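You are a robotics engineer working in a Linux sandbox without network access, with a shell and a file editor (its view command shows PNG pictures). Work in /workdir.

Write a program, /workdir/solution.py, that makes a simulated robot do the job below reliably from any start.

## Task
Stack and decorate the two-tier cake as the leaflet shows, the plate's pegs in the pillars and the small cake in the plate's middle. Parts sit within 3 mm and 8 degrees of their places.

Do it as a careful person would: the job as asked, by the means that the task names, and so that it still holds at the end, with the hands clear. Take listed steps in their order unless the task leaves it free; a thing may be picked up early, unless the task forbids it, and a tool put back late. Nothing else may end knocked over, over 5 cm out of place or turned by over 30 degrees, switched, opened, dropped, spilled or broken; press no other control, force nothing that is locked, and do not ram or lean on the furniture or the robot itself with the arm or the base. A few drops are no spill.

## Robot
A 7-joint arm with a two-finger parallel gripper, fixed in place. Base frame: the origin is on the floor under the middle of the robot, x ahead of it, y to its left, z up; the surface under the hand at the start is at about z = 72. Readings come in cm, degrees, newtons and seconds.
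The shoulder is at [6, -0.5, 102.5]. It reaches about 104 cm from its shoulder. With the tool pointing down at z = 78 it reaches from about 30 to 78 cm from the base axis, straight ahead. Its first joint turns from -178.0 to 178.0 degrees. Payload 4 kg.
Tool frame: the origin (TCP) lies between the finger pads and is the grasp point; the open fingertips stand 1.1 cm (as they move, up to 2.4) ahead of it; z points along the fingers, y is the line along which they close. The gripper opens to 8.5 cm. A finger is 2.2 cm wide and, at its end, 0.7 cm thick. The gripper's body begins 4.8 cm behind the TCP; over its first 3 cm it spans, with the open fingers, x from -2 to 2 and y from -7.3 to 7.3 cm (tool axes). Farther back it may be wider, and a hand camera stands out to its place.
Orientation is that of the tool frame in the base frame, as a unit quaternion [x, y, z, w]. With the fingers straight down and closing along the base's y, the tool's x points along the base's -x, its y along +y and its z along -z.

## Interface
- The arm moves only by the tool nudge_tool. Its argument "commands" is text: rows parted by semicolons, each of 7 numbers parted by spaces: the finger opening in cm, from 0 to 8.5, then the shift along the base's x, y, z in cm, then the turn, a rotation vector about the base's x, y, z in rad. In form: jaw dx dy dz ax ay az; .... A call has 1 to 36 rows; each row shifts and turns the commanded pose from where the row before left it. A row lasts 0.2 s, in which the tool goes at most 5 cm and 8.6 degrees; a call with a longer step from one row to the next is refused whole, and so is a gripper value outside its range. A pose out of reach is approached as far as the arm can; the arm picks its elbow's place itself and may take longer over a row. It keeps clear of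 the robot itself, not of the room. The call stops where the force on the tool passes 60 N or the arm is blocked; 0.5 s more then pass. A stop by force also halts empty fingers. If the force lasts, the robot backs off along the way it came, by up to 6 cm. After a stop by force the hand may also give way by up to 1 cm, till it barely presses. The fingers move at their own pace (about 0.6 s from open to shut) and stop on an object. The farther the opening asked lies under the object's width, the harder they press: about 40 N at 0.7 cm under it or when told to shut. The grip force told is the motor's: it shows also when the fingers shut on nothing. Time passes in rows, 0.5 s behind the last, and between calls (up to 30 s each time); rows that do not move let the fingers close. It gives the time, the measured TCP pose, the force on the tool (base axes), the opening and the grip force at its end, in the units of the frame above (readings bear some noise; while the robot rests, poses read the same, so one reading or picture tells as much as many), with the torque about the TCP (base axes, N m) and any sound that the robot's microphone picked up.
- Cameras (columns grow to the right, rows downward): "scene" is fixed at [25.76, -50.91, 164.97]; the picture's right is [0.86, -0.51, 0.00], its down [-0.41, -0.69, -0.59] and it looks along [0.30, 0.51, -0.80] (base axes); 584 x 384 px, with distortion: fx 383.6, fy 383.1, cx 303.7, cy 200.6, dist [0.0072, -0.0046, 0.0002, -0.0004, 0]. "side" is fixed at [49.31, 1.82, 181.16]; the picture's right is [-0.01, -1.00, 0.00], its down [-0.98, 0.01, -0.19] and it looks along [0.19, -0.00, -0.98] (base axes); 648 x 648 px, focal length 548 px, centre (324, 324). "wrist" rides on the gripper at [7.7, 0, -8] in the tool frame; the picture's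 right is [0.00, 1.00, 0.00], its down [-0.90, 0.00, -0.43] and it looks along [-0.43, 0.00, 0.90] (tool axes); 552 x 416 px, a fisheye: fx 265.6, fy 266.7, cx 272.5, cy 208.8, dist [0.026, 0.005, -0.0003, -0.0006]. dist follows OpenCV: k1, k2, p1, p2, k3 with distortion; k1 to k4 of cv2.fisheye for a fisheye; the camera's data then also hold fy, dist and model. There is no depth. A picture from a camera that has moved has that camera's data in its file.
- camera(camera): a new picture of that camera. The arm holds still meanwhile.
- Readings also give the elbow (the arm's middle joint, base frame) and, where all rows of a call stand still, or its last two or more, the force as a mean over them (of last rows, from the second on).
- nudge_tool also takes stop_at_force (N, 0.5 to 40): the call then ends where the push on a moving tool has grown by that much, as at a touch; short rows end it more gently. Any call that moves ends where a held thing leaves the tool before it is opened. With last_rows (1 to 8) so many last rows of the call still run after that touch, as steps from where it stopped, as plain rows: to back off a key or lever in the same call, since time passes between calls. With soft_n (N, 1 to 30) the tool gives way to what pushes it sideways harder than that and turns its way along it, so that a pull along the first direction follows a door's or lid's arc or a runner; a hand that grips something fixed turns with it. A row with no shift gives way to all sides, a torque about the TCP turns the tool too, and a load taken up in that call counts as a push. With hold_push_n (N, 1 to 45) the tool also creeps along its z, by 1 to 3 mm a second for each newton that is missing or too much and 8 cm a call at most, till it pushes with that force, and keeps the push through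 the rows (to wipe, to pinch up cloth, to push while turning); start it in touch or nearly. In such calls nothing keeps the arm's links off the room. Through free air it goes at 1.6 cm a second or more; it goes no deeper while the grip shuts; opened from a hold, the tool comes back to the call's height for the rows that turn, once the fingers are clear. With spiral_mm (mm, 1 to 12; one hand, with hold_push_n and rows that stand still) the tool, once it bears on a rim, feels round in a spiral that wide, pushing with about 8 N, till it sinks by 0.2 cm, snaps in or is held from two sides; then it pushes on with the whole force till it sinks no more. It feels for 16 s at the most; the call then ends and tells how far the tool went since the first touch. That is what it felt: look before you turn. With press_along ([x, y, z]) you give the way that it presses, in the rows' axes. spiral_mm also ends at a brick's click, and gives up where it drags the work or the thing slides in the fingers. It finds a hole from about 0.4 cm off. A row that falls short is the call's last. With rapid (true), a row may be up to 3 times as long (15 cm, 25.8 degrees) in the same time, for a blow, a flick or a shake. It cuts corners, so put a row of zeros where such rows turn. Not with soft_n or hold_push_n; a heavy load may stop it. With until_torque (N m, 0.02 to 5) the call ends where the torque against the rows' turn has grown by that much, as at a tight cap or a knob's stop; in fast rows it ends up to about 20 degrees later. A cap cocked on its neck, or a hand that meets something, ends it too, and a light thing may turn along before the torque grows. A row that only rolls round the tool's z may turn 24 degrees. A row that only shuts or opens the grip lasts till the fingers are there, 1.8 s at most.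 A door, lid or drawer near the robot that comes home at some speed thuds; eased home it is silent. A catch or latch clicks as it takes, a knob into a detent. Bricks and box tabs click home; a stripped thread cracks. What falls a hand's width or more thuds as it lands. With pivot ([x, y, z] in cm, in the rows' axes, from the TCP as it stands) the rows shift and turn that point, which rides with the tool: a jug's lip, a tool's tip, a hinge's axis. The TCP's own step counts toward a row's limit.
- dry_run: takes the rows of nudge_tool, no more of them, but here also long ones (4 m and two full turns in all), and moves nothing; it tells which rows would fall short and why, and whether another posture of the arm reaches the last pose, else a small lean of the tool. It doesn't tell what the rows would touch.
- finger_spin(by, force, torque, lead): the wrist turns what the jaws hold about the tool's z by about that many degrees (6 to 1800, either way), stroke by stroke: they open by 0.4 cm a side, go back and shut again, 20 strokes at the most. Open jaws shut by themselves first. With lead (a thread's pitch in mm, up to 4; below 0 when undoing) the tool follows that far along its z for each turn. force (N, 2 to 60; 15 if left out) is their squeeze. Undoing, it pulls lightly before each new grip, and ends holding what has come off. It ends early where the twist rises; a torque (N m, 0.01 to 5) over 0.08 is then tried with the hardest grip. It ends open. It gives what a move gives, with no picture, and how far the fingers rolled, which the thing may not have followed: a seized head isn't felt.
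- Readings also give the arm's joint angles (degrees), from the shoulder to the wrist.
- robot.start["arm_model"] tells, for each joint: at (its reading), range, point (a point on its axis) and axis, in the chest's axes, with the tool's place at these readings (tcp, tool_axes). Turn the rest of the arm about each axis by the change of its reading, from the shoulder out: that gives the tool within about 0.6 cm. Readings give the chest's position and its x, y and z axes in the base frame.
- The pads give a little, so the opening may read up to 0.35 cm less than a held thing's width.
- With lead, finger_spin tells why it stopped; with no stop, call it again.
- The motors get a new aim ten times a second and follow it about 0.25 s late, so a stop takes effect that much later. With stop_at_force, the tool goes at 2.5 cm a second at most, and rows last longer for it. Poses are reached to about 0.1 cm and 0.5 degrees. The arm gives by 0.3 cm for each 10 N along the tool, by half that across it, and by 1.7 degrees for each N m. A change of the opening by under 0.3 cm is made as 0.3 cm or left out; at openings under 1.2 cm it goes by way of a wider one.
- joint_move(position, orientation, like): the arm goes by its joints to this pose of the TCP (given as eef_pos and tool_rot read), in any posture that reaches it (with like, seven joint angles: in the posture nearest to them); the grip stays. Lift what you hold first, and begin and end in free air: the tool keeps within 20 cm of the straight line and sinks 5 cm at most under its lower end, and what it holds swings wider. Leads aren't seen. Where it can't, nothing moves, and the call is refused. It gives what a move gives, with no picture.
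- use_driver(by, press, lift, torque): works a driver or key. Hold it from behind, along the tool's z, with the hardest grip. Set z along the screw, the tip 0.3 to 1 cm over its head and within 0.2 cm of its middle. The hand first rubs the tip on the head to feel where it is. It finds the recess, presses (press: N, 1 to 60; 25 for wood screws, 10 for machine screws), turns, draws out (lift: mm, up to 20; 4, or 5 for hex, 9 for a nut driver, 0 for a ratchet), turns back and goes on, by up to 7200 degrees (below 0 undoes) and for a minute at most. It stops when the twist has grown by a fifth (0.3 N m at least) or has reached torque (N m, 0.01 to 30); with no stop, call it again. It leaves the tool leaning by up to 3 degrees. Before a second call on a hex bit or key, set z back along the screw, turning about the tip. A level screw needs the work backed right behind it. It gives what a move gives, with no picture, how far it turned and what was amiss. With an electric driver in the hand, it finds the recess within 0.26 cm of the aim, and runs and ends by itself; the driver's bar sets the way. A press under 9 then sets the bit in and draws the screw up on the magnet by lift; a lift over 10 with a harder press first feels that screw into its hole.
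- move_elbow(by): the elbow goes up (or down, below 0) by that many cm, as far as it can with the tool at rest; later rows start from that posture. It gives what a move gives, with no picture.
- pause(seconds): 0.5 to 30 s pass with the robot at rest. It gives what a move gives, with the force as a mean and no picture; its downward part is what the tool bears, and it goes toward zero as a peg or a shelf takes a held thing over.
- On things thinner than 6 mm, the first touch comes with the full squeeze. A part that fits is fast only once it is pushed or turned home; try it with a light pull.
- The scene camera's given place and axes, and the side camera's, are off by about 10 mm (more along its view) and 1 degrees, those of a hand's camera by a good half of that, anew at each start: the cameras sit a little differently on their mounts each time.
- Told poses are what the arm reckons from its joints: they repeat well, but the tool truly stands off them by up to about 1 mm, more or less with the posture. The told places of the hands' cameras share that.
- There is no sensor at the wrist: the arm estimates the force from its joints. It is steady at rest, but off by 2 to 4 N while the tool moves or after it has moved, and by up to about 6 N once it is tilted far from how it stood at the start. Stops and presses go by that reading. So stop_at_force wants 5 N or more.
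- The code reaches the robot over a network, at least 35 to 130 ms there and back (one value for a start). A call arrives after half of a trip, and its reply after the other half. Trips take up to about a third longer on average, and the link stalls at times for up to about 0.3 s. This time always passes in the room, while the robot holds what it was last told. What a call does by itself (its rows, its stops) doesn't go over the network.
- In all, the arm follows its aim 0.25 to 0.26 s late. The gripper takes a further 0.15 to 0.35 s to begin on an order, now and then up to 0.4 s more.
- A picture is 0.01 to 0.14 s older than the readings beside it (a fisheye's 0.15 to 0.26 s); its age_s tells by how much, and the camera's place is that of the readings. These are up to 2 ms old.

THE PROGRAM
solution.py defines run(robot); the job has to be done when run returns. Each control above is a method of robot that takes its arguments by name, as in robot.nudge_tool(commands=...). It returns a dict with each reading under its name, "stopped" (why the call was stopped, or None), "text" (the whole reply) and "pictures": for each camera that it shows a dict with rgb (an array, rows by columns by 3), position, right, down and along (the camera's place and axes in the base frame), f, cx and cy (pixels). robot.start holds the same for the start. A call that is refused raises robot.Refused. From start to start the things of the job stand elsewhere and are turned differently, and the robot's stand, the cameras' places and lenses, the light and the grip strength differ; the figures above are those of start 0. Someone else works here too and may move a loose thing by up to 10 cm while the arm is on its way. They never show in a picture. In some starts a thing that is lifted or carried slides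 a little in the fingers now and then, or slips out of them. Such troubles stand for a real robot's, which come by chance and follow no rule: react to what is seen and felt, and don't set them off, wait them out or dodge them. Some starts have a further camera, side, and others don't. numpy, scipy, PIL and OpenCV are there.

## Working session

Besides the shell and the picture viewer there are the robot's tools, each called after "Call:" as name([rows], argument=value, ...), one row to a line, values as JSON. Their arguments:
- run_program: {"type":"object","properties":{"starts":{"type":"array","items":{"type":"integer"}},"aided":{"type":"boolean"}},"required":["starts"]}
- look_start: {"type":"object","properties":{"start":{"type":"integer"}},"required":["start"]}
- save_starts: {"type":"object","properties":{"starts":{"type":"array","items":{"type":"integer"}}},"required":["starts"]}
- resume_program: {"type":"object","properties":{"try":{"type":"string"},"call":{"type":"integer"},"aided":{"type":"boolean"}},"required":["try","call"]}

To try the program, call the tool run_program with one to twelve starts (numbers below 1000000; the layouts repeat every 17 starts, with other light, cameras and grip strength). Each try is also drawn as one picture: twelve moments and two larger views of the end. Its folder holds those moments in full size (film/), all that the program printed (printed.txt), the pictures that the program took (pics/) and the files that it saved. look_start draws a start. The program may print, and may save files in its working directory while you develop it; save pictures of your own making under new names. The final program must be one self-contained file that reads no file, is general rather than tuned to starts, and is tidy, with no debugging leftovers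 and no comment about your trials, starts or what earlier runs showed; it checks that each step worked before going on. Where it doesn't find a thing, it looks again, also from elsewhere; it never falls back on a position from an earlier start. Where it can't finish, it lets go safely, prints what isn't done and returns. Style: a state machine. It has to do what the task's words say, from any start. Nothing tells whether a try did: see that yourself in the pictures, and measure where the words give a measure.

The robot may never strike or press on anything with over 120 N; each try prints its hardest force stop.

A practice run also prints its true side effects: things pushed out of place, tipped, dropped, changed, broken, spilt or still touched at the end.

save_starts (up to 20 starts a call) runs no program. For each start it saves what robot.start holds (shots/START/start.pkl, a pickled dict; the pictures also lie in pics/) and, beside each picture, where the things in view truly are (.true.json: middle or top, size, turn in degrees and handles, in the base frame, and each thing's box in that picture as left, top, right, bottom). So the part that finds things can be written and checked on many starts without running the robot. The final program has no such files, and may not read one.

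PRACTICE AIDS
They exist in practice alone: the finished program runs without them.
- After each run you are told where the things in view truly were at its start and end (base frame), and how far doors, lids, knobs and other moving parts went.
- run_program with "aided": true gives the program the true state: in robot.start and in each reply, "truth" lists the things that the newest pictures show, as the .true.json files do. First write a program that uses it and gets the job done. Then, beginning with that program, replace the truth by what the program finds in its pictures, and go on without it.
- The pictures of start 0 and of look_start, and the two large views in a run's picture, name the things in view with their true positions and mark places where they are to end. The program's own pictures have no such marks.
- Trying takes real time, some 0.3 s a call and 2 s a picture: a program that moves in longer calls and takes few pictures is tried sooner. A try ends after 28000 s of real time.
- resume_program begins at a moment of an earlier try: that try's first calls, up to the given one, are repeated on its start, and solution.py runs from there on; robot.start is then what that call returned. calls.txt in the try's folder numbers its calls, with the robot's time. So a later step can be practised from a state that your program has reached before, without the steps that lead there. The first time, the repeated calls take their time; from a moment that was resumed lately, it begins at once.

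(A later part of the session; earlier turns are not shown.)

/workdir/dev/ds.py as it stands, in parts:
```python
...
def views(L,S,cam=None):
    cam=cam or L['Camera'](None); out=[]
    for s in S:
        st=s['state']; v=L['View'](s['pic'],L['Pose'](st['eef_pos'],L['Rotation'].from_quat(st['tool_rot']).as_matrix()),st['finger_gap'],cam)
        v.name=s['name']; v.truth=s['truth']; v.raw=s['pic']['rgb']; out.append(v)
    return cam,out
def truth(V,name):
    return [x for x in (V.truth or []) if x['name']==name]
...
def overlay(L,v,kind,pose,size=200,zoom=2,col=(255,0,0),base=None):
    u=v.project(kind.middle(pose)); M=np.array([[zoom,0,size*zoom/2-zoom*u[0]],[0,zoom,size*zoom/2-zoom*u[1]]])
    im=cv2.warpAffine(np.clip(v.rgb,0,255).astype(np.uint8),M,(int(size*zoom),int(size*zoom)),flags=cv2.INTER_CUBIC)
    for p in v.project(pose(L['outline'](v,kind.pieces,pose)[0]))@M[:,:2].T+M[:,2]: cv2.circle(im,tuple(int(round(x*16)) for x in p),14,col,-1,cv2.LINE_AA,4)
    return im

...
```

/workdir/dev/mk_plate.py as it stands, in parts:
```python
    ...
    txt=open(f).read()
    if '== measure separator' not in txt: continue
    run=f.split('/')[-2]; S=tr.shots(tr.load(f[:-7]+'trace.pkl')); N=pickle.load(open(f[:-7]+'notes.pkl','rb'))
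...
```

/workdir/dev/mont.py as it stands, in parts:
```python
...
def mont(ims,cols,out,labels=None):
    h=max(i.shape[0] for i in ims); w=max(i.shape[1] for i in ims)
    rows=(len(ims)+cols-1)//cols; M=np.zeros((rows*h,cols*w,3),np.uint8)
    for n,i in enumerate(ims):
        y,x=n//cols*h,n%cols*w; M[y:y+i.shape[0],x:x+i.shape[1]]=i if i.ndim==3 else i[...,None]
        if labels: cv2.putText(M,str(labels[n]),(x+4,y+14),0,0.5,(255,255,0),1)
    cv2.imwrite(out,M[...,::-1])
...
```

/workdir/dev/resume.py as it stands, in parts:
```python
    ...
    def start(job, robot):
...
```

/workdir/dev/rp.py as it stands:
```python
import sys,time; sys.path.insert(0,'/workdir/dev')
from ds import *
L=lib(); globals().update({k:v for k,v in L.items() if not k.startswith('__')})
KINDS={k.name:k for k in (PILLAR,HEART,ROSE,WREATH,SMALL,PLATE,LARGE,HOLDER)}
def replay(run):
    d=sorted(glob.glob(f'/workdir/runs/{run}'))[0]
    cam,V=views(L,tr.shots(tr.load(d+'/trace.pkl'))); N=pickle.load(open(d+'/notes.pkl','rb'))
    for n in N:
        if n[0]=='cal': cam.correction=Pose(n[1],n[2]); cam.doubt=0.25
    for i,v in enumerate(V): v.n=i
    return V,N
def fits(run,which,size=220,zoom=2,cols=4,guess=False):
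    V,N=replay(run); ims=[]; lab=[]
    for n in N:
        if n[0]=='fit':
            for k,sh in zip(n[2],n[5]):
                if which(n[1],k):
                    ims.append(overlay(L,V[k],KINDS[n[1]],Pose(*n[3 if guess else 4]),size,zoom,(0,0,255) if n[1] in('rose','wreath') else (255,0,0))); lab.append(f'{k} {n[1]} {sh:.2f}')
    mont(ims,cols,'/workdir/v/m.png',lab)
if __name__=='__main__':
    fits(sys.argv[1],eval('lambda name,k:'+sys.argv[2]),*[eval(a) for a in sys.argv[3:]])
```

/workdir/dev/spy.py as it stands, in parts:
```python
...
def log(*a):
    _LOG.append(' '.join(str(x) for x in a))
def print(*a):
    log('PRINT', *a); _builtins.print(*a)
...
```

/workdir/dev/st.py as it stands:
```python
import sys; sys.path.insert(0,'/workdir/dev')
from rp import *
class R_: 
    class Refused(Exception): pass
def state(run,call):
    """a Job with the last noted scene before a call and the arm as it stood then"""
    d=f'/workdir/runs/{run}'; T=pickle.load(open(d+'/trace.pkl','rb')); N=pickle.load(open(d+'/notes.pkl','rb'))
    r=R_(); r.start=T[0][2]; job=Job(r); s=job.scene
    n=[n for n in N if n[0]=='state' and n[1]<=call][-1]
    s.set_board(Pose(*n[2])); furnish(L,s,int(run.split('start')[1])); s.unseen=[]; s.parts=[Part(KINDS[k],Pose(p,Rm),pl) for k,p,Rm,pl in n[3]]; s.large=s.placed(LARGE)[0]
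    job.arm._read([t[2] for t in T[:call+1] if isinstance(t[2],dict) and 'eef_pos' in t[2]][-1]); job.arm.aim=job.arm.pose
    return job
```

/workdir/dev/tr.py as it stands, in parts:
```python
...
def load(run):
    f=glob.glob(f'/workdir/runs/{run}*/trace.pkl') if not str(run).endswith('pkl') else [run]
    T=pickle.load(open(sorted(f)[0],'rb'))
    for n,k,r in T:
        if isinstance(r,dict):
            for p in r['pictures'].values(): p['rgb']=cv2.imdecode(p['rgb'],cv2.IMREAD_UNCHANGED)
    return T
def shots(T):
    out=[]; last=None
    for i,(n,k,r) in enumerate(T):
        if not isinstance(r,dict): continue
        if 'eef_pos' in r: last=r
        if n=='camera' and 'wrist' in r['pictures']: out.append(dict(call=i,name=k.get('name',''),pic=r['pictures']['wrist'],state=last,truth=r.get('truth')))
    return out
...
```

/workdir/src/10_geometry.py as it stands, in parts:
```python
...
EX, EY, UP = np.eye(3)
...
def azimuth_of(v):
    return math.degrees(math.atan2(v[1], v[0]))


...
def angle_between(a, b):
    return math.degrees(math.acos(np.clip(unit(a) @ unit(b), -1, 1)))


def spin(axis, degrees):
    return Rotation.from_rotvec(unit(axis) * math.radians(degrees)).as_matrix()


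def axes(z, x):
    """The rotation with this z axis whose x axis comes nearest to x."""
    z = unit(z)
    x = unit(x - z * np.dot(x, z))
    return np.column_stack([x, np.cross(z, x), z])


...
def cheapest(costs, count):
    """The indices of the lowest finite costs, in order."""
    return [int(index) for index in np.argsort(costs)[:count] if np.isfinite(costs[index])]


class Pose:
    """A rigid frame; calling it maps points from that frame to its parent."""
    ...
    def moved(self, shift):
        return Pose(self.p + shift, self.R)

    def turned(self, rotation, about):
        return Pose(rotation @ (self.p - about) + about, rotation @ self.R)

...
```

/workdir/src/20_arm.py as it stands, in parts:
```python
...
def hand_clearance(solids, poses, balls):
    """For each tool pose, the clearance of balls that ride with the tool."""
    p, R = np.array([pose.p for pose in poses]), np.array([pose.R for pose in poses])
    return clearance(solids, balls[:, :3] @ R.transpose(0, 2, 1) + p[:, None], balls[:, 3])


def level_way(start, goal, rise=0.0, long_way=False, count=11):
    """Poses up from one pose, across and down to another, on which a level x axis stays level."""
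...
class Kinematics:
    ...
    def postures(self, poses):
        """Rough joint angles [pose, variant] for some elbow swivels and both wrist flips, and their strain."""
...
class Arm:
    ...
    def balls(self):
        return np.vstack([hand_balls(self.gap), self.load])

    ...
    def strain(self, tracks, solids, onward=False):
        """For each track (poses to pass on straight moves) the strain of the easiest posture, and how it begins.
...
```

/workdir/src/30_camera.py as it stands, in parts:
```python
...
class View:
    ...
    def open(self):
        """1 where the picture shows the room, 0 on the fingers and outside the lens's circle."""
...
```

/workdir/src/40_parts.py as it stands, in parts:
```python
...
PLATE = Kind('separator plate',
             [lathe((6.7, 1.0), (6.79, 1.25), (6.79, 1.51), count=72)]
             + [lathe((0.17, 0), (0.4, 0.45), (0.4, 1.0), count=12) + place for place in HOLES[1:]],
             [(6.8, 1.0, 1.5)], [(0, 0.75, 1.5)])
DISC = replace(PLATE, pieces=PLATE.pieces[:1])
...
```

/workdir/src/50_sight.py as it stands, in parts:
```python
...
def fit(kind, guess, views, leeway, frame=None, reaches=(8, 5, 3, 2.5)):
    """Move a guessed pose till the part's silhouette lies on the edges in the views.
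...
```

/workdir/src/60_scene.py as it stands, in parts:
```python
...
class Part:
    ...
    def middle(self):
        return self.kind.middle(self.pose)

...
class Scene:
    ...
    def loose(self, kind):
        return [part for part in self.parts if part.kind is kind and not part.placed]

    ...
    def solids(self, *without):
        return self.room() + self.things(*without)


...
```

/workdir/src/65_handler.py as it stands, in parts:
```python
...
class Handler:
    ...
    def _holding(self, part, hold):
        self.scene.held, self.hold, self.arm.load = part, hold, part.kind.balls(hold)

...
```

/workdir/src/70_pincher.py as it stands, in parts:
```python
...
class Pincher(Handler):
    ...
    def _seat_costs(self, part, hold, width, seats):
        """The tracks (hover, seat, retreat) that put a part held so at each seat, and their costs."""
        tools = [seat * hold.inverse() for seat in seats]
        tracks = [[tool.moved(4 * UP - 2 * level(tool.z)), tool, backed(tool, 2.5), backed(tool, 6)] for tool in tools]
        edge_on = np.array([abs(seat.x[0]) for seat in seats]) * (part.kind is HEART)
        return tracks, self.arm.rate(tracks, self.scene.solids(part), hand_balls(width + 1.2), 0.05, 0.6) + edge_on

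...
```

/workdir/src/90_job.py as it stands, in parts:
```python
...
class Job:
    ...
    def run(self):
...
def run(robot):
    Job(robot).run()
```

```bash
cd /workdir && sed -i 's/T\[:call+1\]/T[:call]/' dev/st.py && cat > /tmp/p.py <<'E'
import sys; sys.path.insert(0,'/workdir/dev')
from st import *
for call,hz,hx in ((494,[0,-0.5,8.49],[1,0,0.09]),(589,[0,-0.5,8.49],[1,0,0.09]),(824,[0,-0.5,8.49],[1,0,0.09])):
    job=state('039_start9',call); s=job.scene; arm=job.arm; H=job.handlers[PLATE]; part=s.loose(PLATE)[0]
    Rm=axes(np.array([0,1.,0]),np.array(hx)); H._holding(part,Pose(np.array(hz)-0.75*Rm[:,2],Rm))
    tracks,costs=H._seat_costs(part,H.hold); print(call,[round(azimuth_of(t[1].z)) for t in tracks],costs,np.degrees(arm.q).round())
    for i in cheapest(costs,4):
        rises=np.repeat((0,5,11,18),2); ways=[level_way(arm.pose,tracks[i][0],r,n%2) for n,r in enumerate(rises)]
        print('  ',i,'clear',np.array([hand_clearance(s.solids(),w,arm.balls()).min().round(1) for w in ways]),'strain',arm.strain(ways,s.solids(),True)[0],arm.strain([w+tracks[i] for w in ways],s.solids(),True)[0], 'free start',arm.strain([w+tracks[i] for w in ways],s.solids())[0])
        if call==494:
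            q,st=arm.kinematics.postures(ways[2]+tracks[i])
            for k in range(len(q)): print(np.degrees(q[k,0]).round(),np.degrees(q[k,1]).round(),st[k].round(1))
E
python3 /tmp/p.py
```

```text
494 [-85, 5, 95, -175] [0.68  inf  inf  inf] [  64.   22.    0.  126. -112.  -41.  140.]
   0 clear [-0.1 -2.   3.  -2.   3.   0.3  3.   3. ] strain [0.81  inf 0.92  inf 1.3   inf  inf  inf] [1.25  inf  inf  inf  inf  inf  inf  inf] free start [0.65  inf 0.65  inf 0.65  inf 0.65  inf]
[ 64.  22.  -0. 126.  68.  42. -40.] [  64.   22.   -0.  126. -112.  -42.  140.] [0.2 0.5 0.3 1.2 0.4 0.6 0.9 inf 1.  1.1]
[ 64.  18.  -0. 124.  63.  44. -33.] [  64.   18.   -0.  124. -117.  -44.  147.] [0.1 0.6 0.2 1.7 0.4 0.7 0.8 inf 0.9 1.1]
[ 64.  15.  -0. 122.  58.  46. -27.] [  64.   15.   -0.  122. -122.  -46.  153.] [0.1 0.8 0.2 inf 0.3 0.7 0.7 inf 0.9 1.2]
[ 64.  19.  -0. 122.  62.  52. -37.] [  64.   19.   -0.  122. -118.  -52.  143.] [0.1 0.6 0.2 1.3 0.4 0.6 0.7 3.2 0.9 1.2]
[ 64.  23.  -0. 120.  64.  58. -45.] [  64.   23.   -0.  120. -116.  -58.  135.] [0.1 0.5 0.3 1.  0.4 0.6 0.7 inf 0.9 1.1]
[ 62.  28.   0. 117.  65.  64. -51.] [  62.   28.    0.  117. -115.  -64.  129.] [0.1 0.5 0.3 0.8 0.4 0.6 0.8 2.3 0.9 1.1]
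[ 60.  33.  -0. 113.  65.  70. -55.] [  60.   33.   -0.  113. -115.  -70.  125.] [0.1 0.5 0.3 0.8 0.4 0.6 0.8 2.  1.  1.2]
[ 57.  38.   0. 109.  64.  77. -57.] [  57.   38.    0.  109. -116.  -77.  123.] [0.1 0.5 0.3 0.8 0.4 0.6 0.8 1.8 1.4 1.5]
[ 54.  44.   0. 103.  64.  83. -58.] [  54.   44.    0.  103. -116.  -83.  122.] [0.1 0.5 0.3 0.8 0.4 0.6 0.8 1.7 inf inf]
[ 50.  49.  -0.  96.  63.  90. -58.] [  50.   49.   -0.   96. -117.  -90.  122.] [0.1 0.5 0.3 0.8 0.4 0.7 0.8 1.7 inf inf]
[ 46.  55.   0.  88.  63.  97. -57.] [  46.   55.    0.   88. -117.  -97.  123.] [0.1 0.5 0.3 0.8 0.8 1.  0.8 1.7 inf inf]
[ 42.  61.   0.  79.  64. 104. -55.] [  42.   61.    0.   79. -116. -104.  125.] [0.2 0.5 0.3 0.8 inf inf 0.8 1.7 inf inf]
[ 37.  67.  -0.  69.  65. 112. -51.] [  37.   67.   -0.   69. -115. -112.  129.] [0.6 0.9 0.3 0.8 inf inf 0.8 1.7 inf inf]
[ 37.  70.   0.  68.  65. 111. -53.] [  37.   70.    0.   68. -115. -111.  127.] [0.5 0.8 0.3 0.8 inf inf 0.8 1.7 inf inf]
[ 37.  74.   0.  67.  64. 110. -55.] [  37.   74.    0.   67. -116. -110.  125.] [0.4 0.8 0.3 0.8 inf inf 0.8 1.7 inf inf]
[ 37.  74.   0.  67.  64. 110. -55.] [  37.   74.    0.   67. -116. -110.  125.] [0.4 0.8 0.3 0.8 inf inf 0.8 1.7 inf inf]
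[ 37.  77.   0.  65.  64. 109. -56.] [  37.   77.    0.   65. -116. -109.  124.] [0.4 0.7 0.3 0.8 inf inf 0.8 1.7 inf inf]
[ 41.  80.  -0.  58.  62. 113. -53.] [  41.   80.   -0.   58. -118. -113.  127.] [0.7 1.1 0.3 0.9 inf inf 0.8 1.7 inf inf]
[ 43.  82.   0.  49.  62. 117. -49.] [  43.   82.    0.   49. -118. -117.  131.] [inf inf 0.5 1.1 inf inf 0.8 1.8 inf inf]
589 [-85, 5, 95, -175] [0.68  inf  inf  inf] [  63.   22.   -1.  125. -112.  -43.  140.]
   0 clear [-0.1 -2.1  3.  -2.1  3.   0.4  3.   3. ] strain [0.81  inf 0.92  inf 1.29  inf  inf  inf] [1.27  inf  inf  inf  inf  inf  inf  inf] free start [0.65  inf 0.65  inf 0.65  inf 0.65  inf]
824 [-85, 5, 95, -175] [0.68  inf  inf  inf] [  48.   31.   -5.  107. -114.  -41.  156.]
   0 clear [ 0.5 -5.6  3.  -5.6  3.  -0.6  3.  -0.6] strain [0.9   inf 1.36  inf  inf  inf  inf  inf] [inf inf inf inf inf inf inf inf] free start [0.65  inf 0.65  inf 0.65  inf 0.65  inf]
```

```bash
cd /workdir && cat > dev/mk_plates.py <<'E'
import sys,re; sys.path.insert(0,'/workdir/dev')
from rp import *
out=[]
def vec(s): return np.array([float(x) for x in s.split()])
for f in sorted(glob.glob('/workdir/runs/0[3-9]*/log.txt')):
    txt=open(f).read(); run=f.split('/')[-2]
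    if '== measure separ' not in txt or int(run[:3])<34: continue
    S=tr.shots(tr.load(f[:-7]+'trace.pkl')); N=pickle.load(open(f[:-7]+'notes.pkl','rb'))
    cal=[n for n in N if n[0]=='cal']
    H=r'hold separator plate \[(.*?)\] z \[(.*?)\] x \[(.*?)\]'
    for m in re.finditer(r'== measure separ.*pic (\d+)',txt):
        n=int(m.group(1)); nxt=txt[m.end():]; nxt=nxt[:nxt.index('@ ==')]
        if 'camera' not in nxt: continue
        h=re.findall(H,txt[:m.start()])[-1]; Rm=axes(vec(h[1]),vec(h[2]))
        out.append(dict(run=run,n=n,shots=S[n:n+1],cal=cal[0][1:],before=(vec(h[0])-Rm[:,2]*0.75,Rm),sb=re.findall('SETBACK (.*)',nxt)))
pickle.dump(out,open('/workdir/dev/plates2.pkl','wb')); print(len(out))
E
python3 dev/mk_plates.py; cat > dev/t_plate3.py <<'E'
import sys; sys.path.insert(0,'/workdir/dev')
from rp import *
D=pickle.load(open('/workdir/dev/plates2.pkl','rb'))
def case(d):
    cam,V=views(L,d['shots']); cam.correction=Pose(*d['cal']); cam.doubt=0.25
    return V[0],Pose(*d['before']),truth(V[0],'separator plate')[0]
if __name__=='__main__':
  ims=[];lab=[]
  for i,d in enumerate(D):
    v,h,t=case(d); out=f"{i} {d['run'][:3]}_{d['run'][9:]} nominal {(PLATE.middle(v.tool*h)-t['centre'])@v.tool.R}"
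    fs=[fit(DISC,v.tool*h.turned(spin(EX,tilt),2.4*UP).moved(dz*UP),[v],np.array([0.3,0.15,0.4,3,0.001,3]),v.tool.R,(9,6,4,2.5)) for tilt in (0,5,-5,10,-10) for dz in (0,-1)]
    p,sh=max(fs,key=lambda f:f[1][0]); print(out,'loose',(PLATE.middle(p)-t['centre'])@v.tool.R,'%.2f'%sh[0],'tilt %.1f'%(angle_between(p.z,UP)-t['tilt']),d['sb'] and d['sb'][0][:22])
    if d['sb'] or abs(((PLATE.middle(v.tool*h)-t['centre'])@v.tool.R)[2])>0.5: ims.append(overlay(L,v,DISC,p,300,1.3)); lab.append(str(i))
  mont(ims[:12],4,'/workdir/v/m.png',lab)
E
python3 dev/t_plate3.py
```

```text
51
0 034_0 nominal [ 0.06 -0.39 -0.09] loose [ 0.11 -0.   -0.23] 1.00 tilt -0.3 []
1 034_1 nominal [-0.13 -0.46 -0.1 ] loose [-0.01  0.01 -0.1 ] 0.99 tilt 0.3 []
2 034_2 nominal [-0.16 -0.22  0.01] loose [-0.02  0.27  0.56] 0.98 tilt -1.5 []
3 034_2 nominal [-0.02  0.27  0.09] loose [-0.12  0.24  0.8 ] 0.97 tilt -1.4 []
4 034_3 nominal [-0.01  0.12  0.06] loose [0.05 0.1  0.09] 1.00 tilt 0.3 []
5 034_5 nominal [-0.01 -0.19  0.05] loose [ 0.02 -0.09  0.29] 1.00 tilt 1.3 []
6 034_5 nominal [-0.12 -0.34 -0.14] loose [ 0.05  0.05 -0.05] 1.00 tilt 0.7 []
7 034_6 nominal [-0.02 -0.01 -0.03] loose [0.05 0.09 0.04] 1.00 tilt -0.1 []
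8 035_0 nominal [-0.02 -0.42 -0.17] loose [ 0.06  0.03 -0.16] 1.00 tilt -0.2 []
9 035_0 nominal [ 0.08 -0.27 -0.09] loose [ 0.06  0.08 -0.05] 1.00 tilt 0.3 []
10 035_7 nominal [-0.22 -0.46 -0.01] loose [-0.03  0.1   0.07] 1.00 tilt -0.0 []
11 035_8 nominal [ 0.12 -0.37 -0.06] loose [ 0.07  0.   -0.02] 1.00 tilt 0.2 []
12 035_8 nominal [ 0.41 -0.62 -0.23] loose [ 0.16 -0.03 -0.2 ] 1.00 tilt 0.8 the plate is not seen 
13 035_8 nominal [ 0.32 -0.51 -0.19] loose [ 0.09 -0.03 -0.14] 0.99 tilt 0.6 []
14 035_9 nominal [0.16 0.11 0.11] loose [0.07 0.1  0.13] 1.00 tilt 0.1 []
15 036_0 nominal [-0.05 -0.53 -0.17] loose [ 0.03 -0.05 -0.2 ] 1.00 tilt 0.3 []
16 036_0 nominal [ 0.15 -0.51 -0.18] loose [ 0.15  0.04 -0.14] 1.00 tilt -0.3 []
17 036_10 nominal [ 0.05 -0.34 -0.02] loose [0.08 0.01 0.05] 1.00 tilt 0.3 []
18 036_10 nominal [-0.14  0.2  -0.14] loose [-0.05  0.14  0.28] 1.00 tilt -1.4 []
19 036_11 nominal [ 0.05 -0.12  0.  ] loose [ 0.04 -0.06 -0.06] 1.00 tilt 0.7 []
20 036_11 nominal [ 0.   -0.11 -0.1 ] loose [ 0.05 -0.06  0.09] 0.99 tilt 0.2 []
21 036_11 nominal [ 0.05 -0.01 -0.03] loose [0.04 0.02 0.81] 1.00 tilt 0.2 []
22 036_11 nominal [ 0.09 -0.07 -0.06] loose [ 0.03 -0.01  0.74] 1.00 tilt 0.6 []
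23 036_7 nominal [-0.22 -0.44 -0.07] loose [-0.01  0.04 -0.02] 1.00 tilt 0.4 []
24 036_8 nominal [ 0.12 -0.37 -0.1 ] loose [ 0.05  0.04 -0.03] 1.00 tilt 0.7 []
25 036_9 nominal [0.12 0.16 0.12] loose [0.06 0.15 0.15] 1.00 tilt 0.4 []
26 036_9 nominal [0.1  0.03 0.02] loose [0.1  0.12 0.08] 1.00 tilt 0.5 []
27 036_9 nominal [ 0.09  0.04 -0.01] loose [0.08 0.09 0.02] 1.00 tilt -0.3 []
28 036_9 nominal [0.04 0.03 0.07] loose [0.05 0.12 0.1 ] 1.00 tilt 0.0 []
29 036_9 nominal [0.09 0.05 0.04] loose [0.06 0.06 0.05] 1.00 tilt 0.5 []
30 039_0 nominal [-0.01 -0.4  -0.07] loose [ 0.14 -0.06 -0.16] 1.00 tilt 0.4 []
31 039_0 nominal [ 0.03 -0.85 -0.24] loose [ 0.11 -0.02 -0.28] 1.00 tilt 0.3 []
32 039_12 nominal [-0.2  -0.2   0.13] loose [-0.   -0.34 -0.08] 0.99 tilt 3.8 []
33 039_12 nominal [ 0.14 -0.61 -0.13] loose [ 0.05 -0.02 -0.21] 1.00 tilt 0.4 []
34 039_13 nominal [ 0.01 -0.39 -0.18] loose [ 0.07  0.05 -0.17] 1.00 tilt -0.2 []
35 039_15 nominal [ 0.06 -0.34 -0.11] loose [ 0.13 -0.01  0.  ] 1.00 tilt 0.7 []
36 039_15 nominal [ 2.42 10.65 -5.67] loose [ 2.41 11.75 -5.71] 0.03 tilt 32.1 the plate has slipped 
37 039_15 nominal [ 0.66 -0.91 -0.25] loose [ 0.12  0.04 -0.47] 1.00 tilt 0.6 the plate and its pegs
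38 039_15 nominal [ 0.66 -0.85 -0.33] loose [ 0.13  0.04 -0.37] 1.00 tilt 0.1 the plate and its pegs
39 039_15 nominal [ 0.67 -0.78 -0.34] loose [ 0.14  0.08 -0.32] 1.00 tilt 0.8 the plate and its pegs
40 039_15 nominal [ 0.68 -0.72 -0.38] loose [ 0.14  0.07 -0.53] 1.00 tilt 0.3 the plate and its pegs
41 039_15 nominal [-0.12  0.1  -0.21] loose [-0.13  0.08  0.04] 0.98 tilt 0.4 []
42 039_16 nominal [ 0.03 -0.56 -0.23] loose [-0.05 -0.06 -1.13] 0.98 tilt 0.7 []
43 039_9 nominal [0.2  0.08 0.05] loose [0.07 0.06 0.05] 1.00 tilt 0.0 []
44 039_9 nominal [ 0.13  0.23 -0.03] loose [0.12 0.12 0.04] 1.00 tilt -0.5 []
45 039_9 nominal [ 0.11  0.05 -0.01] loose [0.11 0.13 0.05] 1.00 tilt -0.3 []
46 039_9 nominal [0.08 0.19 0.09] loose [0.05 0.19 0.1 ] 1.00 tilt 0.3 []
47 039_9 nominal [-0.05  0.09  0.46] loose [0.07 0.09 0.47] 1.00 tilt 0.2 []
48 039_9 nominal [0.02 0.06 1.06] loose [0.06 0.02 1.07] 1.00 tilt 0.0 []
49 039_9 nominal [-0.04  0.11  0.99] loose [0.07 0.13 0.06] 1.00 tilt 0.1 []
50 039_9 nominal [0.13 0.1  0.96] loose [0.04 0.06 0.95] 1.00 tilt 0.4 []
```

View /workdir/v/m.png

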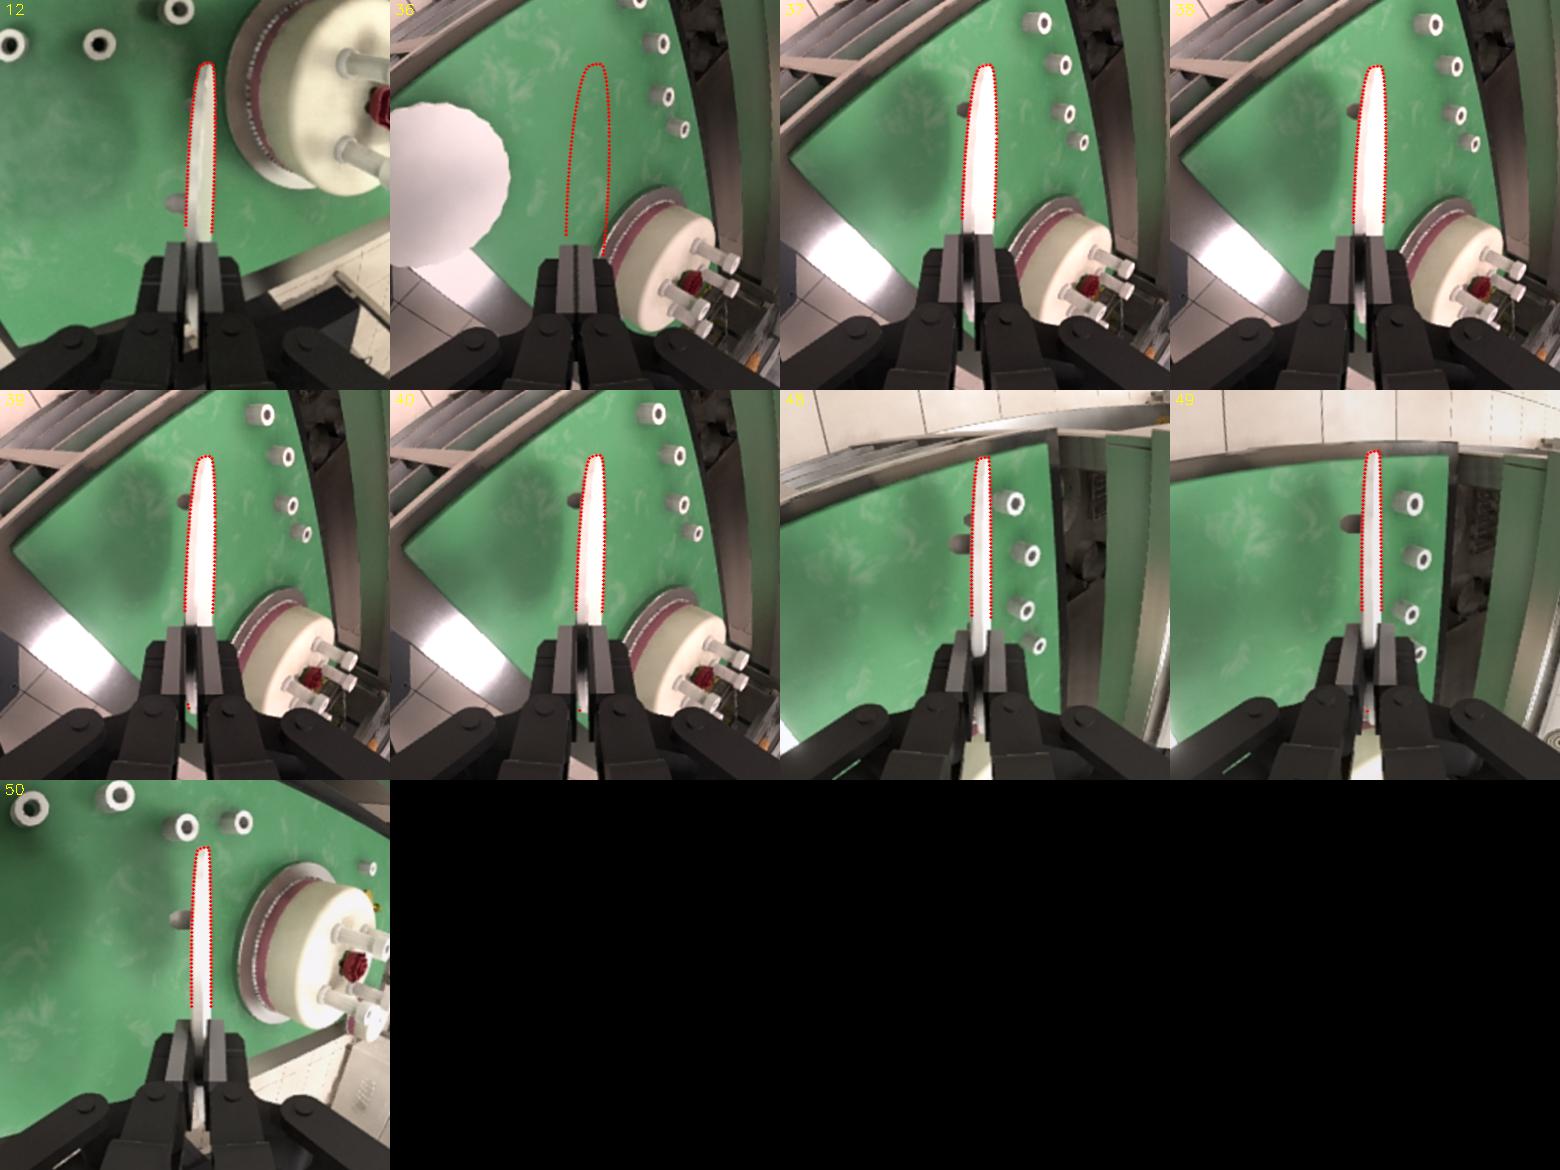

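```bash
cd /workdir && wc -l src/*.py && cat src/74_plate.py
```

```text
   140 src/10_geometry.py
   345 src/20_arm.py
   116 src/30_camera.py
   124 src/40_parts.py
   134 src/50_sight.py
   183 src/55_search.py
    62 src/58_calibration.py
   315 src/60_scene.py
    46 src/65_handler.py
   256 src/70_pincher.py
   159 src/74_plate.py
   207 src/78_fork.py
   142 src/90_job.py
  2229 total


class PlateTongs(Handler):
    """Handles the plate: one finger goes under its rim and one over it."""
    OPENING, THICKNESS = 1.4, 0.5
    RADIUS, REACH = 6.8, 6.05       # from the plate's middle to its rim, and to the fingertips that hold it
    # How far the lower fingertip is past the rim, how far over the board, and the tool's pitch.
    WAY_IN = ((-3, 6, 32), (-1.2, 1.5, 32), (-1.2, 0, 32), (1.6, 0, 32))
    WAY_UP = ((1.6, 2, 24), (1.6, 5, 15), (1.6, 10, 0))

    def __init__(self, arm, scene, eyes):
        super().__init__(arm, scene, eyes)
        self.track = None       # the poses by which the plate was taken from the board
        self.yaw = None         # how it was turned when it was last laid down; its pegs don't show on the board

    def _track(self, plate, azimuth, roll):
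        rim = plate.pose(PEG * UP) - self.RADIUS * heading(azimuth)
        rim[2] -= (plate.pose.z @ -heading(azimuth)) * self.RADIUS + 0.24
        rim[2] = max(rim[2], self.scene.floor_under(rim + 1.2 * heading(azimuth)) + 0.76)
        tips = [rim + past * heading(azimuth) + over * UP for past, over, _ in self.WAY_IN + self.WAY_UP]
        return [Pose(tip - fingertip(self.OPENING) * heading(azimuth, pitch) + self.OPENING / 2 * heading(azimuth, pitch - 90),
                     axes(heading(azimuth, pitch), roll * heading(azimuth + 90)))
                for tip, (*_, pitch) in zip(tips, self.WAY_IN + self.WAY_UP)]

    def _nominal_hold(self, lifted, yaw):
        """The hold of a plate that is turned so, with the tool level."""
        middle = lifted([0, 0, fingertip(self.THICKNESS) + self.REACH])
        return lifted.inverse() * upright(middle - (PEG + self.THICKNESS / 2) * UP, yaw)

    def _seat_costs(self, part, hold):
        """The tracks (hover, seat, retreat) that put the plate on the pillars, and their costs."""
        tools = [seat * hold.inverse() for seat in self.scene.seats(PLATE)]
        tracks = [[tool.moved(3 * UP), tool, tool.moved(-4 * unit(level(tool.z))), tool.moved(-8 * unit(level(tool.z)))]
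                  for tool in tools]
        return tracks, self.arm.rate(tracks, self.scene.solids(part), hand_balls(self.THICKNESS), 0.22, 0.8)

    def _prospect(self, part, track):
        """What it will cost to put the plate that is taken on this track, for the turns that it may have."""
        yaws = [self.yaw] if self.yaw is not None else azimuth_of(track[-1].z) + np.array([-22, 0, 22])
        prospects = []
        for yaw in yaws:
            ends, costs = self._seat_costs(part, self._nominal_hold(track[-1], yaw))
            whole = [track + level_way(track[-1], end[0], 0, long_way, 7) + end for end in ends for long_way in (0, 1)]
            prospects.append(min(8, (self.arm.strain(whole, self.scene.room())[0] + np.repeat(costs, 2)).min()))
        return np.mean(prospects)

    def take(self, part, to_place):
        arm, scene = self.arm, self.scene
        views = self.eyes.locate(part)
        ways = list(itertools.product(range(0, 360, 10), (1, -1)))
        tracks = [self._track(part, *way) for way in ways]
        costs = arm.rate(tracks, scene.things(part), hand_balls(self.OPENING), 0.3, 1.5)
        pushed = [part.pose.moved(heading(azimuth)) for azimuth, _ in ways]
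        costs += 2 * (hand_clearance(scene.things(part), pushed, PLATE.balls(Pose())) < 0.2)
        costs += [np.clip(overhang(scene.board, pose.p) - max(overhang(scene.board, part.pose.p), -5.5), 0, 1) for pose in pushed]
        for index in np.flatnonzero(np.isfinite(costs)):
            costs[index] += self._prospect(part, tracks[index])
        arm.set_jaw(self.OPENING)
        way = ways[arm.travel_to_best(tracks, costs, scene.solids())]
        self._confirm_still_there(part, views)
        _, near, low, deep, *lifts = track = self._track(part, *way)
        self.yaw = None
        if self.track is None or part.pose.p[2] < BOARD_TOP + 3:
            self.track = track
        tip = (0, 0, fingertip(self.OPENING))
        arm.line(near, 8)
        arm.lower(low, tip, (0.8, 0.3, 0), 0.8)
        arm.line(arm.aim.moved(deep.p - low.p), 1.5)
        arm.set_jaw(0)
        if not self.holds():
            arm.set_jaw(self.OPENING)
            arm.line(low, 3)
            raise Setback('the fingers missed the plate')
        self._holding(part, self._nominal_hold(lifts[-1], 0))
        arm.way_out = lifts[-1]
        for pose, speed in zip(lifts, (2, 2.5, 4)):
            arm.line(pose, speed)

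    def _fit_disc(self, view, tilts):
        """The pose of the held plate, by its disc alone, which may have tipped between the pads; None if not seen."""
        guesses = [view.tool * self.hold.turned(spin(EX, tilt), fingertip(self.THICKNESS) * UP) for tilt in tilts]
        fits = [fit(DISC, guess, [view], np.array([0.3, 0.15, 0.05, 3, 0.001, 3]), view.tool.R, (9, 6, 4, 2.5))
                for guess in guesses]
        merits = [shares[0] - abs(tilt) / 200 for (_, shares), tilt in zip(fits, tilts)]
        return fits[np.argmax(merits)][0] if max(merits) > 0.45 else None

    @staticmethod
    def _fit_pegs(view, disc):
        """The plate turned so that its pegs cover what shows beside the disc against the board; None if in doubt."""
        beside = (1 - cv2.dilate(silhouette(view, DISC, disc), np.ones((3, 3), np.uint8))) * view.open
        evidence = beside * (1 - 2 * view.shading(is_green))
        turns = np.arange(90)
        poses = [disc * upright((0, 0, 0), turn) for turn in turns]
        scores = np.array([(silhouette(view, PLATE, pose) * evidence).sum() for pose in poses])
        best = scores.argmax()
        if scores[best] < max(scores[np.abs(wrap(turns - best, 90)) > 8].max(), 0) + 50:
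            return None
        return fit(PLATE, poses[best], [view], np.array([0.3, 0.2, 0.1, 3, 3, 2]), view.tool.R, (4, 3, 2.5))[0]

    def measure(self):
        """Let the plate hang over the bare board, where its pegs show, and fit it there."""
        arm, scene = self.arm, self.scene
        azimuth = azimuth_of(np.cross(arm.pose.x, UP) * np.sign(arm.pose.y[2]))
        tools = [Pose(R=axes(heading(azimuth + turn, pitch), spin(UP, turn) @ arm.pose.x))
                 for turn in (0, 40, -40, 80, -80) for pitch in (70, 50)]
        poses, costs = self.eyes.show_over_board(tools, self.hold(circle(5, 0, 8)), (11, 14))
        tracks = [[pose] for pose in poses]
        costs = costs + arm.rate(tracks, scene.solids(), arm.balls(), 1.5, 3)
        if arm.glide_to_best(tracks, costs, scene.solids()) is None:
            raise Setback('the plate cannot be shown to the camera')
        view = self.eyes.look()
        if not arm.grips():
            raise Setback('the plate has slipped out')
        disc = self._fit_disc(view, (0, 5, -5, 10, -10))
        pose = disc and self._fit_pegs(view, disc)
        if pose is None:
            raise Setback('the plate and its pegs are not seen between the fingers')
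        self._holding(scene.held, view.tool.inverse() * pose)

    def put(self):
        arm, scene, eyes, part = self.arm, self.scene, self.eyes, self.scene.held
        index = arm.glide_to_best(*self._seat_costs(part, self.hold), scene.solids())
        if index is None:
            return False
        disc = self._fit_disc(eyes.look(), (0,))
        if disc is None or abs((arm.pose.inverse() * disc)(UP)[0] - self.hold(UP)[0]) > 0.22:
            raise Setback('the plate has slid in the fingers')
        seat = scene.seats(PLATE)[index]
        tool = seat * self.hold.inverse()
        arm.way_out = tool.moved(3 * UP)
        arm.line(tool.moved(2.2 * UP), 3)
        left = arm.lower(tool, self.hold.p, (1.7, 1.2, 0.6, 0.05))
        disc = self._fit_disc(eyes.look(), (0, 6, -6, 12, -12))
        if left > 0.3 or disc is None or disc.p[2] > seat.p[2] + 0.75:
            raise Setback('the pegs do not go into the pillars')
        part.pose, part.placed, self.resting = seat, True, True
        return True

    def park(self):
        """Lay the plate back where it was taken from the board."""
        arm, part = self.arm, self.scene.held
        back = self.track[:len(self.WAY_IN) - 2:-1]
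        if arm.glide_to_best([back], [0.0], self.scene.solids()) is None:
            raise Setback('the plate cannot be laid down')
        hanging = arm.pose * self.hold
        self.yaw = azimuth_of(hanging.x)
        for pose, speed in zip(back[1:], (4, 2.5, 2)):
            arm.line(pose, speed)
        part.pose, self.resting = upright(level(hanging.p) + BOARD_TOP * UP, self.yaw), True

    def let_go(self):
        arm = self.arm
        away = -unit(level(arm.pose.z))
        arm.way_out = arm.pose.moved(8 * away + UP)
        arm.set_jaw(self.OPENING)
        self.forget()
        arm.rest()
        arm.line(arm.pose.moved(2.5 * away), 2.5)
        arm.line(arm.way_out, 8)
```

```bash
cd /workdir && cat src/65_handler.py src/90_job.py
```

```text
# ---------------------------------------------------------------------- handling

class Handler:
    """What all ways of handling share. Each one can take, measure, put, park and let go of its parts."""

    def __init__(self, arm, scene, eyes):
        self.arm, self.scene, self.eyes = arm, scene, eyes
        self.hold = None        # the held part's pose in the tool's frame
        self.resting = False    # whether the held part stands on something

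    def easiest(self, parts):
        return parts[0]

    def blockers(self, part):
        """The loose parts that have to be moved aside before this one can be taken."""
        return []

    def holds(self):
        self.arm.rest()
        return self.arm.grips()

    def _holding(self, part, hold):
        self.scene.held, self.hold, self.arm.load = part, hold, part.kind.balls(hold)

    def forget(self):
        """Note that the hand is empty."""
        self.scene.held, self.hold, self.resting, self.arm.load = None, None, False, np.zeros((0, 4))

    def _confirm_still_there(self, part, views):
        before = part.middle
        if not self.eyes.refit(part, views + [self.eyes.look()]) or norm(part.middle - before) > 0.6:
            raise Setback(f'the {part.kind.name} has moved')

    def check(self, part):
        """Whether a part that has just been put sits in its place; if not, it counts as loose again."""
        seat, pose = part.middle, self.eyes.measure_placed(part)
        if pose is None:
            part.placed = False
            raise Setback(f'the {part.kind.name} is not seen in its place')
        miss = part.kind.middle(pose) - seat
        part.placed = (norm(level(miss)) < (0.22 if part.kind is WREATH else 0.5) and abs(miss[2]) < 0.4
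                       and angle_between(pose.z, UP) < 9)
        part.pose = part.pose.moved(level(miss)) if part.placed else pose
        return part.placed


# ---------------------------------------------------------------------- the job

class Job:
    """The state machine: each state does its work and gives the next state, or None at the end."""
    ORDER = (ROSE, PILLAR, PLATE, SMALL, WREATH, HEART)
    PATIENCE = 10       # setbacks without progress after which the job is given up
    MOST_STEPS = 250

    def __init__(self, robot):
        self.robot = robot
        self.arm, self.scene = Arm(robot), Scene()
        self.eyes = Eyes(self.arm, self.scene)
        tools = self.arm, self.scene, self.eyes
        self.handlers = {**dict.fromkeys(self.ORDER, Pincher(*tools)), PLATE: PlateTongs(*tools), SMALL: CakeFork(*tools)}
        self.part, self.to_place = None, True       # the part at hand, and whether it goes to its place or aside
        self.centred = True                         # nothing has touched the small cake since it was centred
        self.setbacks = self.attempts = 0

    @property
    def handler(self):
        return self.handlers[self.part.kind]

    def missing(self):
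        """The kinds of parts that are not all placed, in the leaflet's order."""
        return [kind for kind in self.ORDER if len(self.scene.placed(kind)) < self.scene.WANTED[kind]]

    def run(self):
        state = self.survey
        for step in itertools.count():
            if step > self.MOST_STEPS or self.setbacks >= self.PATIENCE:
                state = self.finish
            try:
                state = state()
            except (Setback, self.robot.Refused) as trouble:
                print(f'Setback: {trouble}.')
                self.setbacks += 1
                state = self.recover
            if state is None:
                return

    def survey(self):
        """Look over the table, a second time from other places if a part is not found."""
        self.eyes.survey()
        if len(self.scene.parts) <= sum(self.scene.WANTED.values()):
            self.eyes.survey()
        return self.choose

    def choose(self):
        """Choose the next part by the leaflet, or one that is in its way."""
        if not self.centred and self.setbacks < 4:
            return self.centre
        if not self.missing():
            return self.finish
        kind = self.missing()[0]
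        if not self.scene.loose(kind):
            raise Setback(f'no {kind.name} is seen')
        part = self.handlers[kind].easiest(self.scene.loose(kind))
        blockers = self.handlers[kind].blockers(part)
        self.part, self.to_place = (blockers[0], False) if blockers else (part, True)
        return self.take

    def take(self):
        self.attempts = 0
        self.handler.take(self.part, self.to_place)
        return self.measure

    def measure(self):
        """Find how the part sits in the hand."""
        self.attempts += 1
        self.handler.measure()
        return self.put if self.to_place else self.park

    def put(self):
        self.centred &= not self.scene.placed(PLATE)
        return self.release if self.handler.put() else self.park

    def park(self):
        """Lay the part aside, to take it anew later."""
        self.setbacks += self.to_place
        self.handler.park()
        return self.release

    def release(self):
        self.handler.let_go()
        return self.check if self.part.placed else self.survey

    def check(self):
        if not self.handler.check(self.part):
            print(f'Setback: the {self.part.kind.name} does not sit in its place.')
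            self.setbacks += 3
            return self.choose
        self.setbacks = 0
        return self.survey if self.part.kind is SMALL else self.choose

    def centre(self):
        self.handlers[SMALL].centre()
        self.centred = True
        return self.choose

    def recover(self):
        """Get the hand into free air; then go on with the part if it is still held, else look again."""
        if self.scene.held and self.handler.resting:
            return self.release
        self.arm.withdraw()
        if self.scene.held:
            if self.handler.holds():
                return self.measure if self.attempts < 4 else self.park
            self.handler.forget()
        return self.survey

    def finish(self):
        """Set down what may still be held, get the hand clear and tell what is left undone."""
        for step in (self.arm.withdraw, self._set_down, self._lower_and_open, self._stand_clear):
            try:
                step()
            except (Setback, self.robot.Refused) as trouble:
                print(f'Setback: {trouble}.')
        left = [kind.name for kind in self.missing()] + ['centring the small cake'] * (not self.centred)
        print('Not done: ' + ', '.join(left) + '.' if left else 'The cake is stacked and decorated.')

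    def _set_down(self):
        if self.scene.held:
            if not self.handler.resting:
                self.handler.park()
            self.handler.let_go()

    def _lower_and_open(self):
        if self.scene.held:
            if not self.handler.resting:
                self.arm.feel(self.arm.aim.moved(-30 * UP), 2.5, 6)
            self.arm.set_jaw(self.arm.gap + 1.5)
            self.handler.forget()

    def _stand_clear(self):
        if self.scene.large:
            self.eyes.look_at(self.scene.large.top + 14 * UP, 22)


def run(robot):
    Job(robot).run()
```

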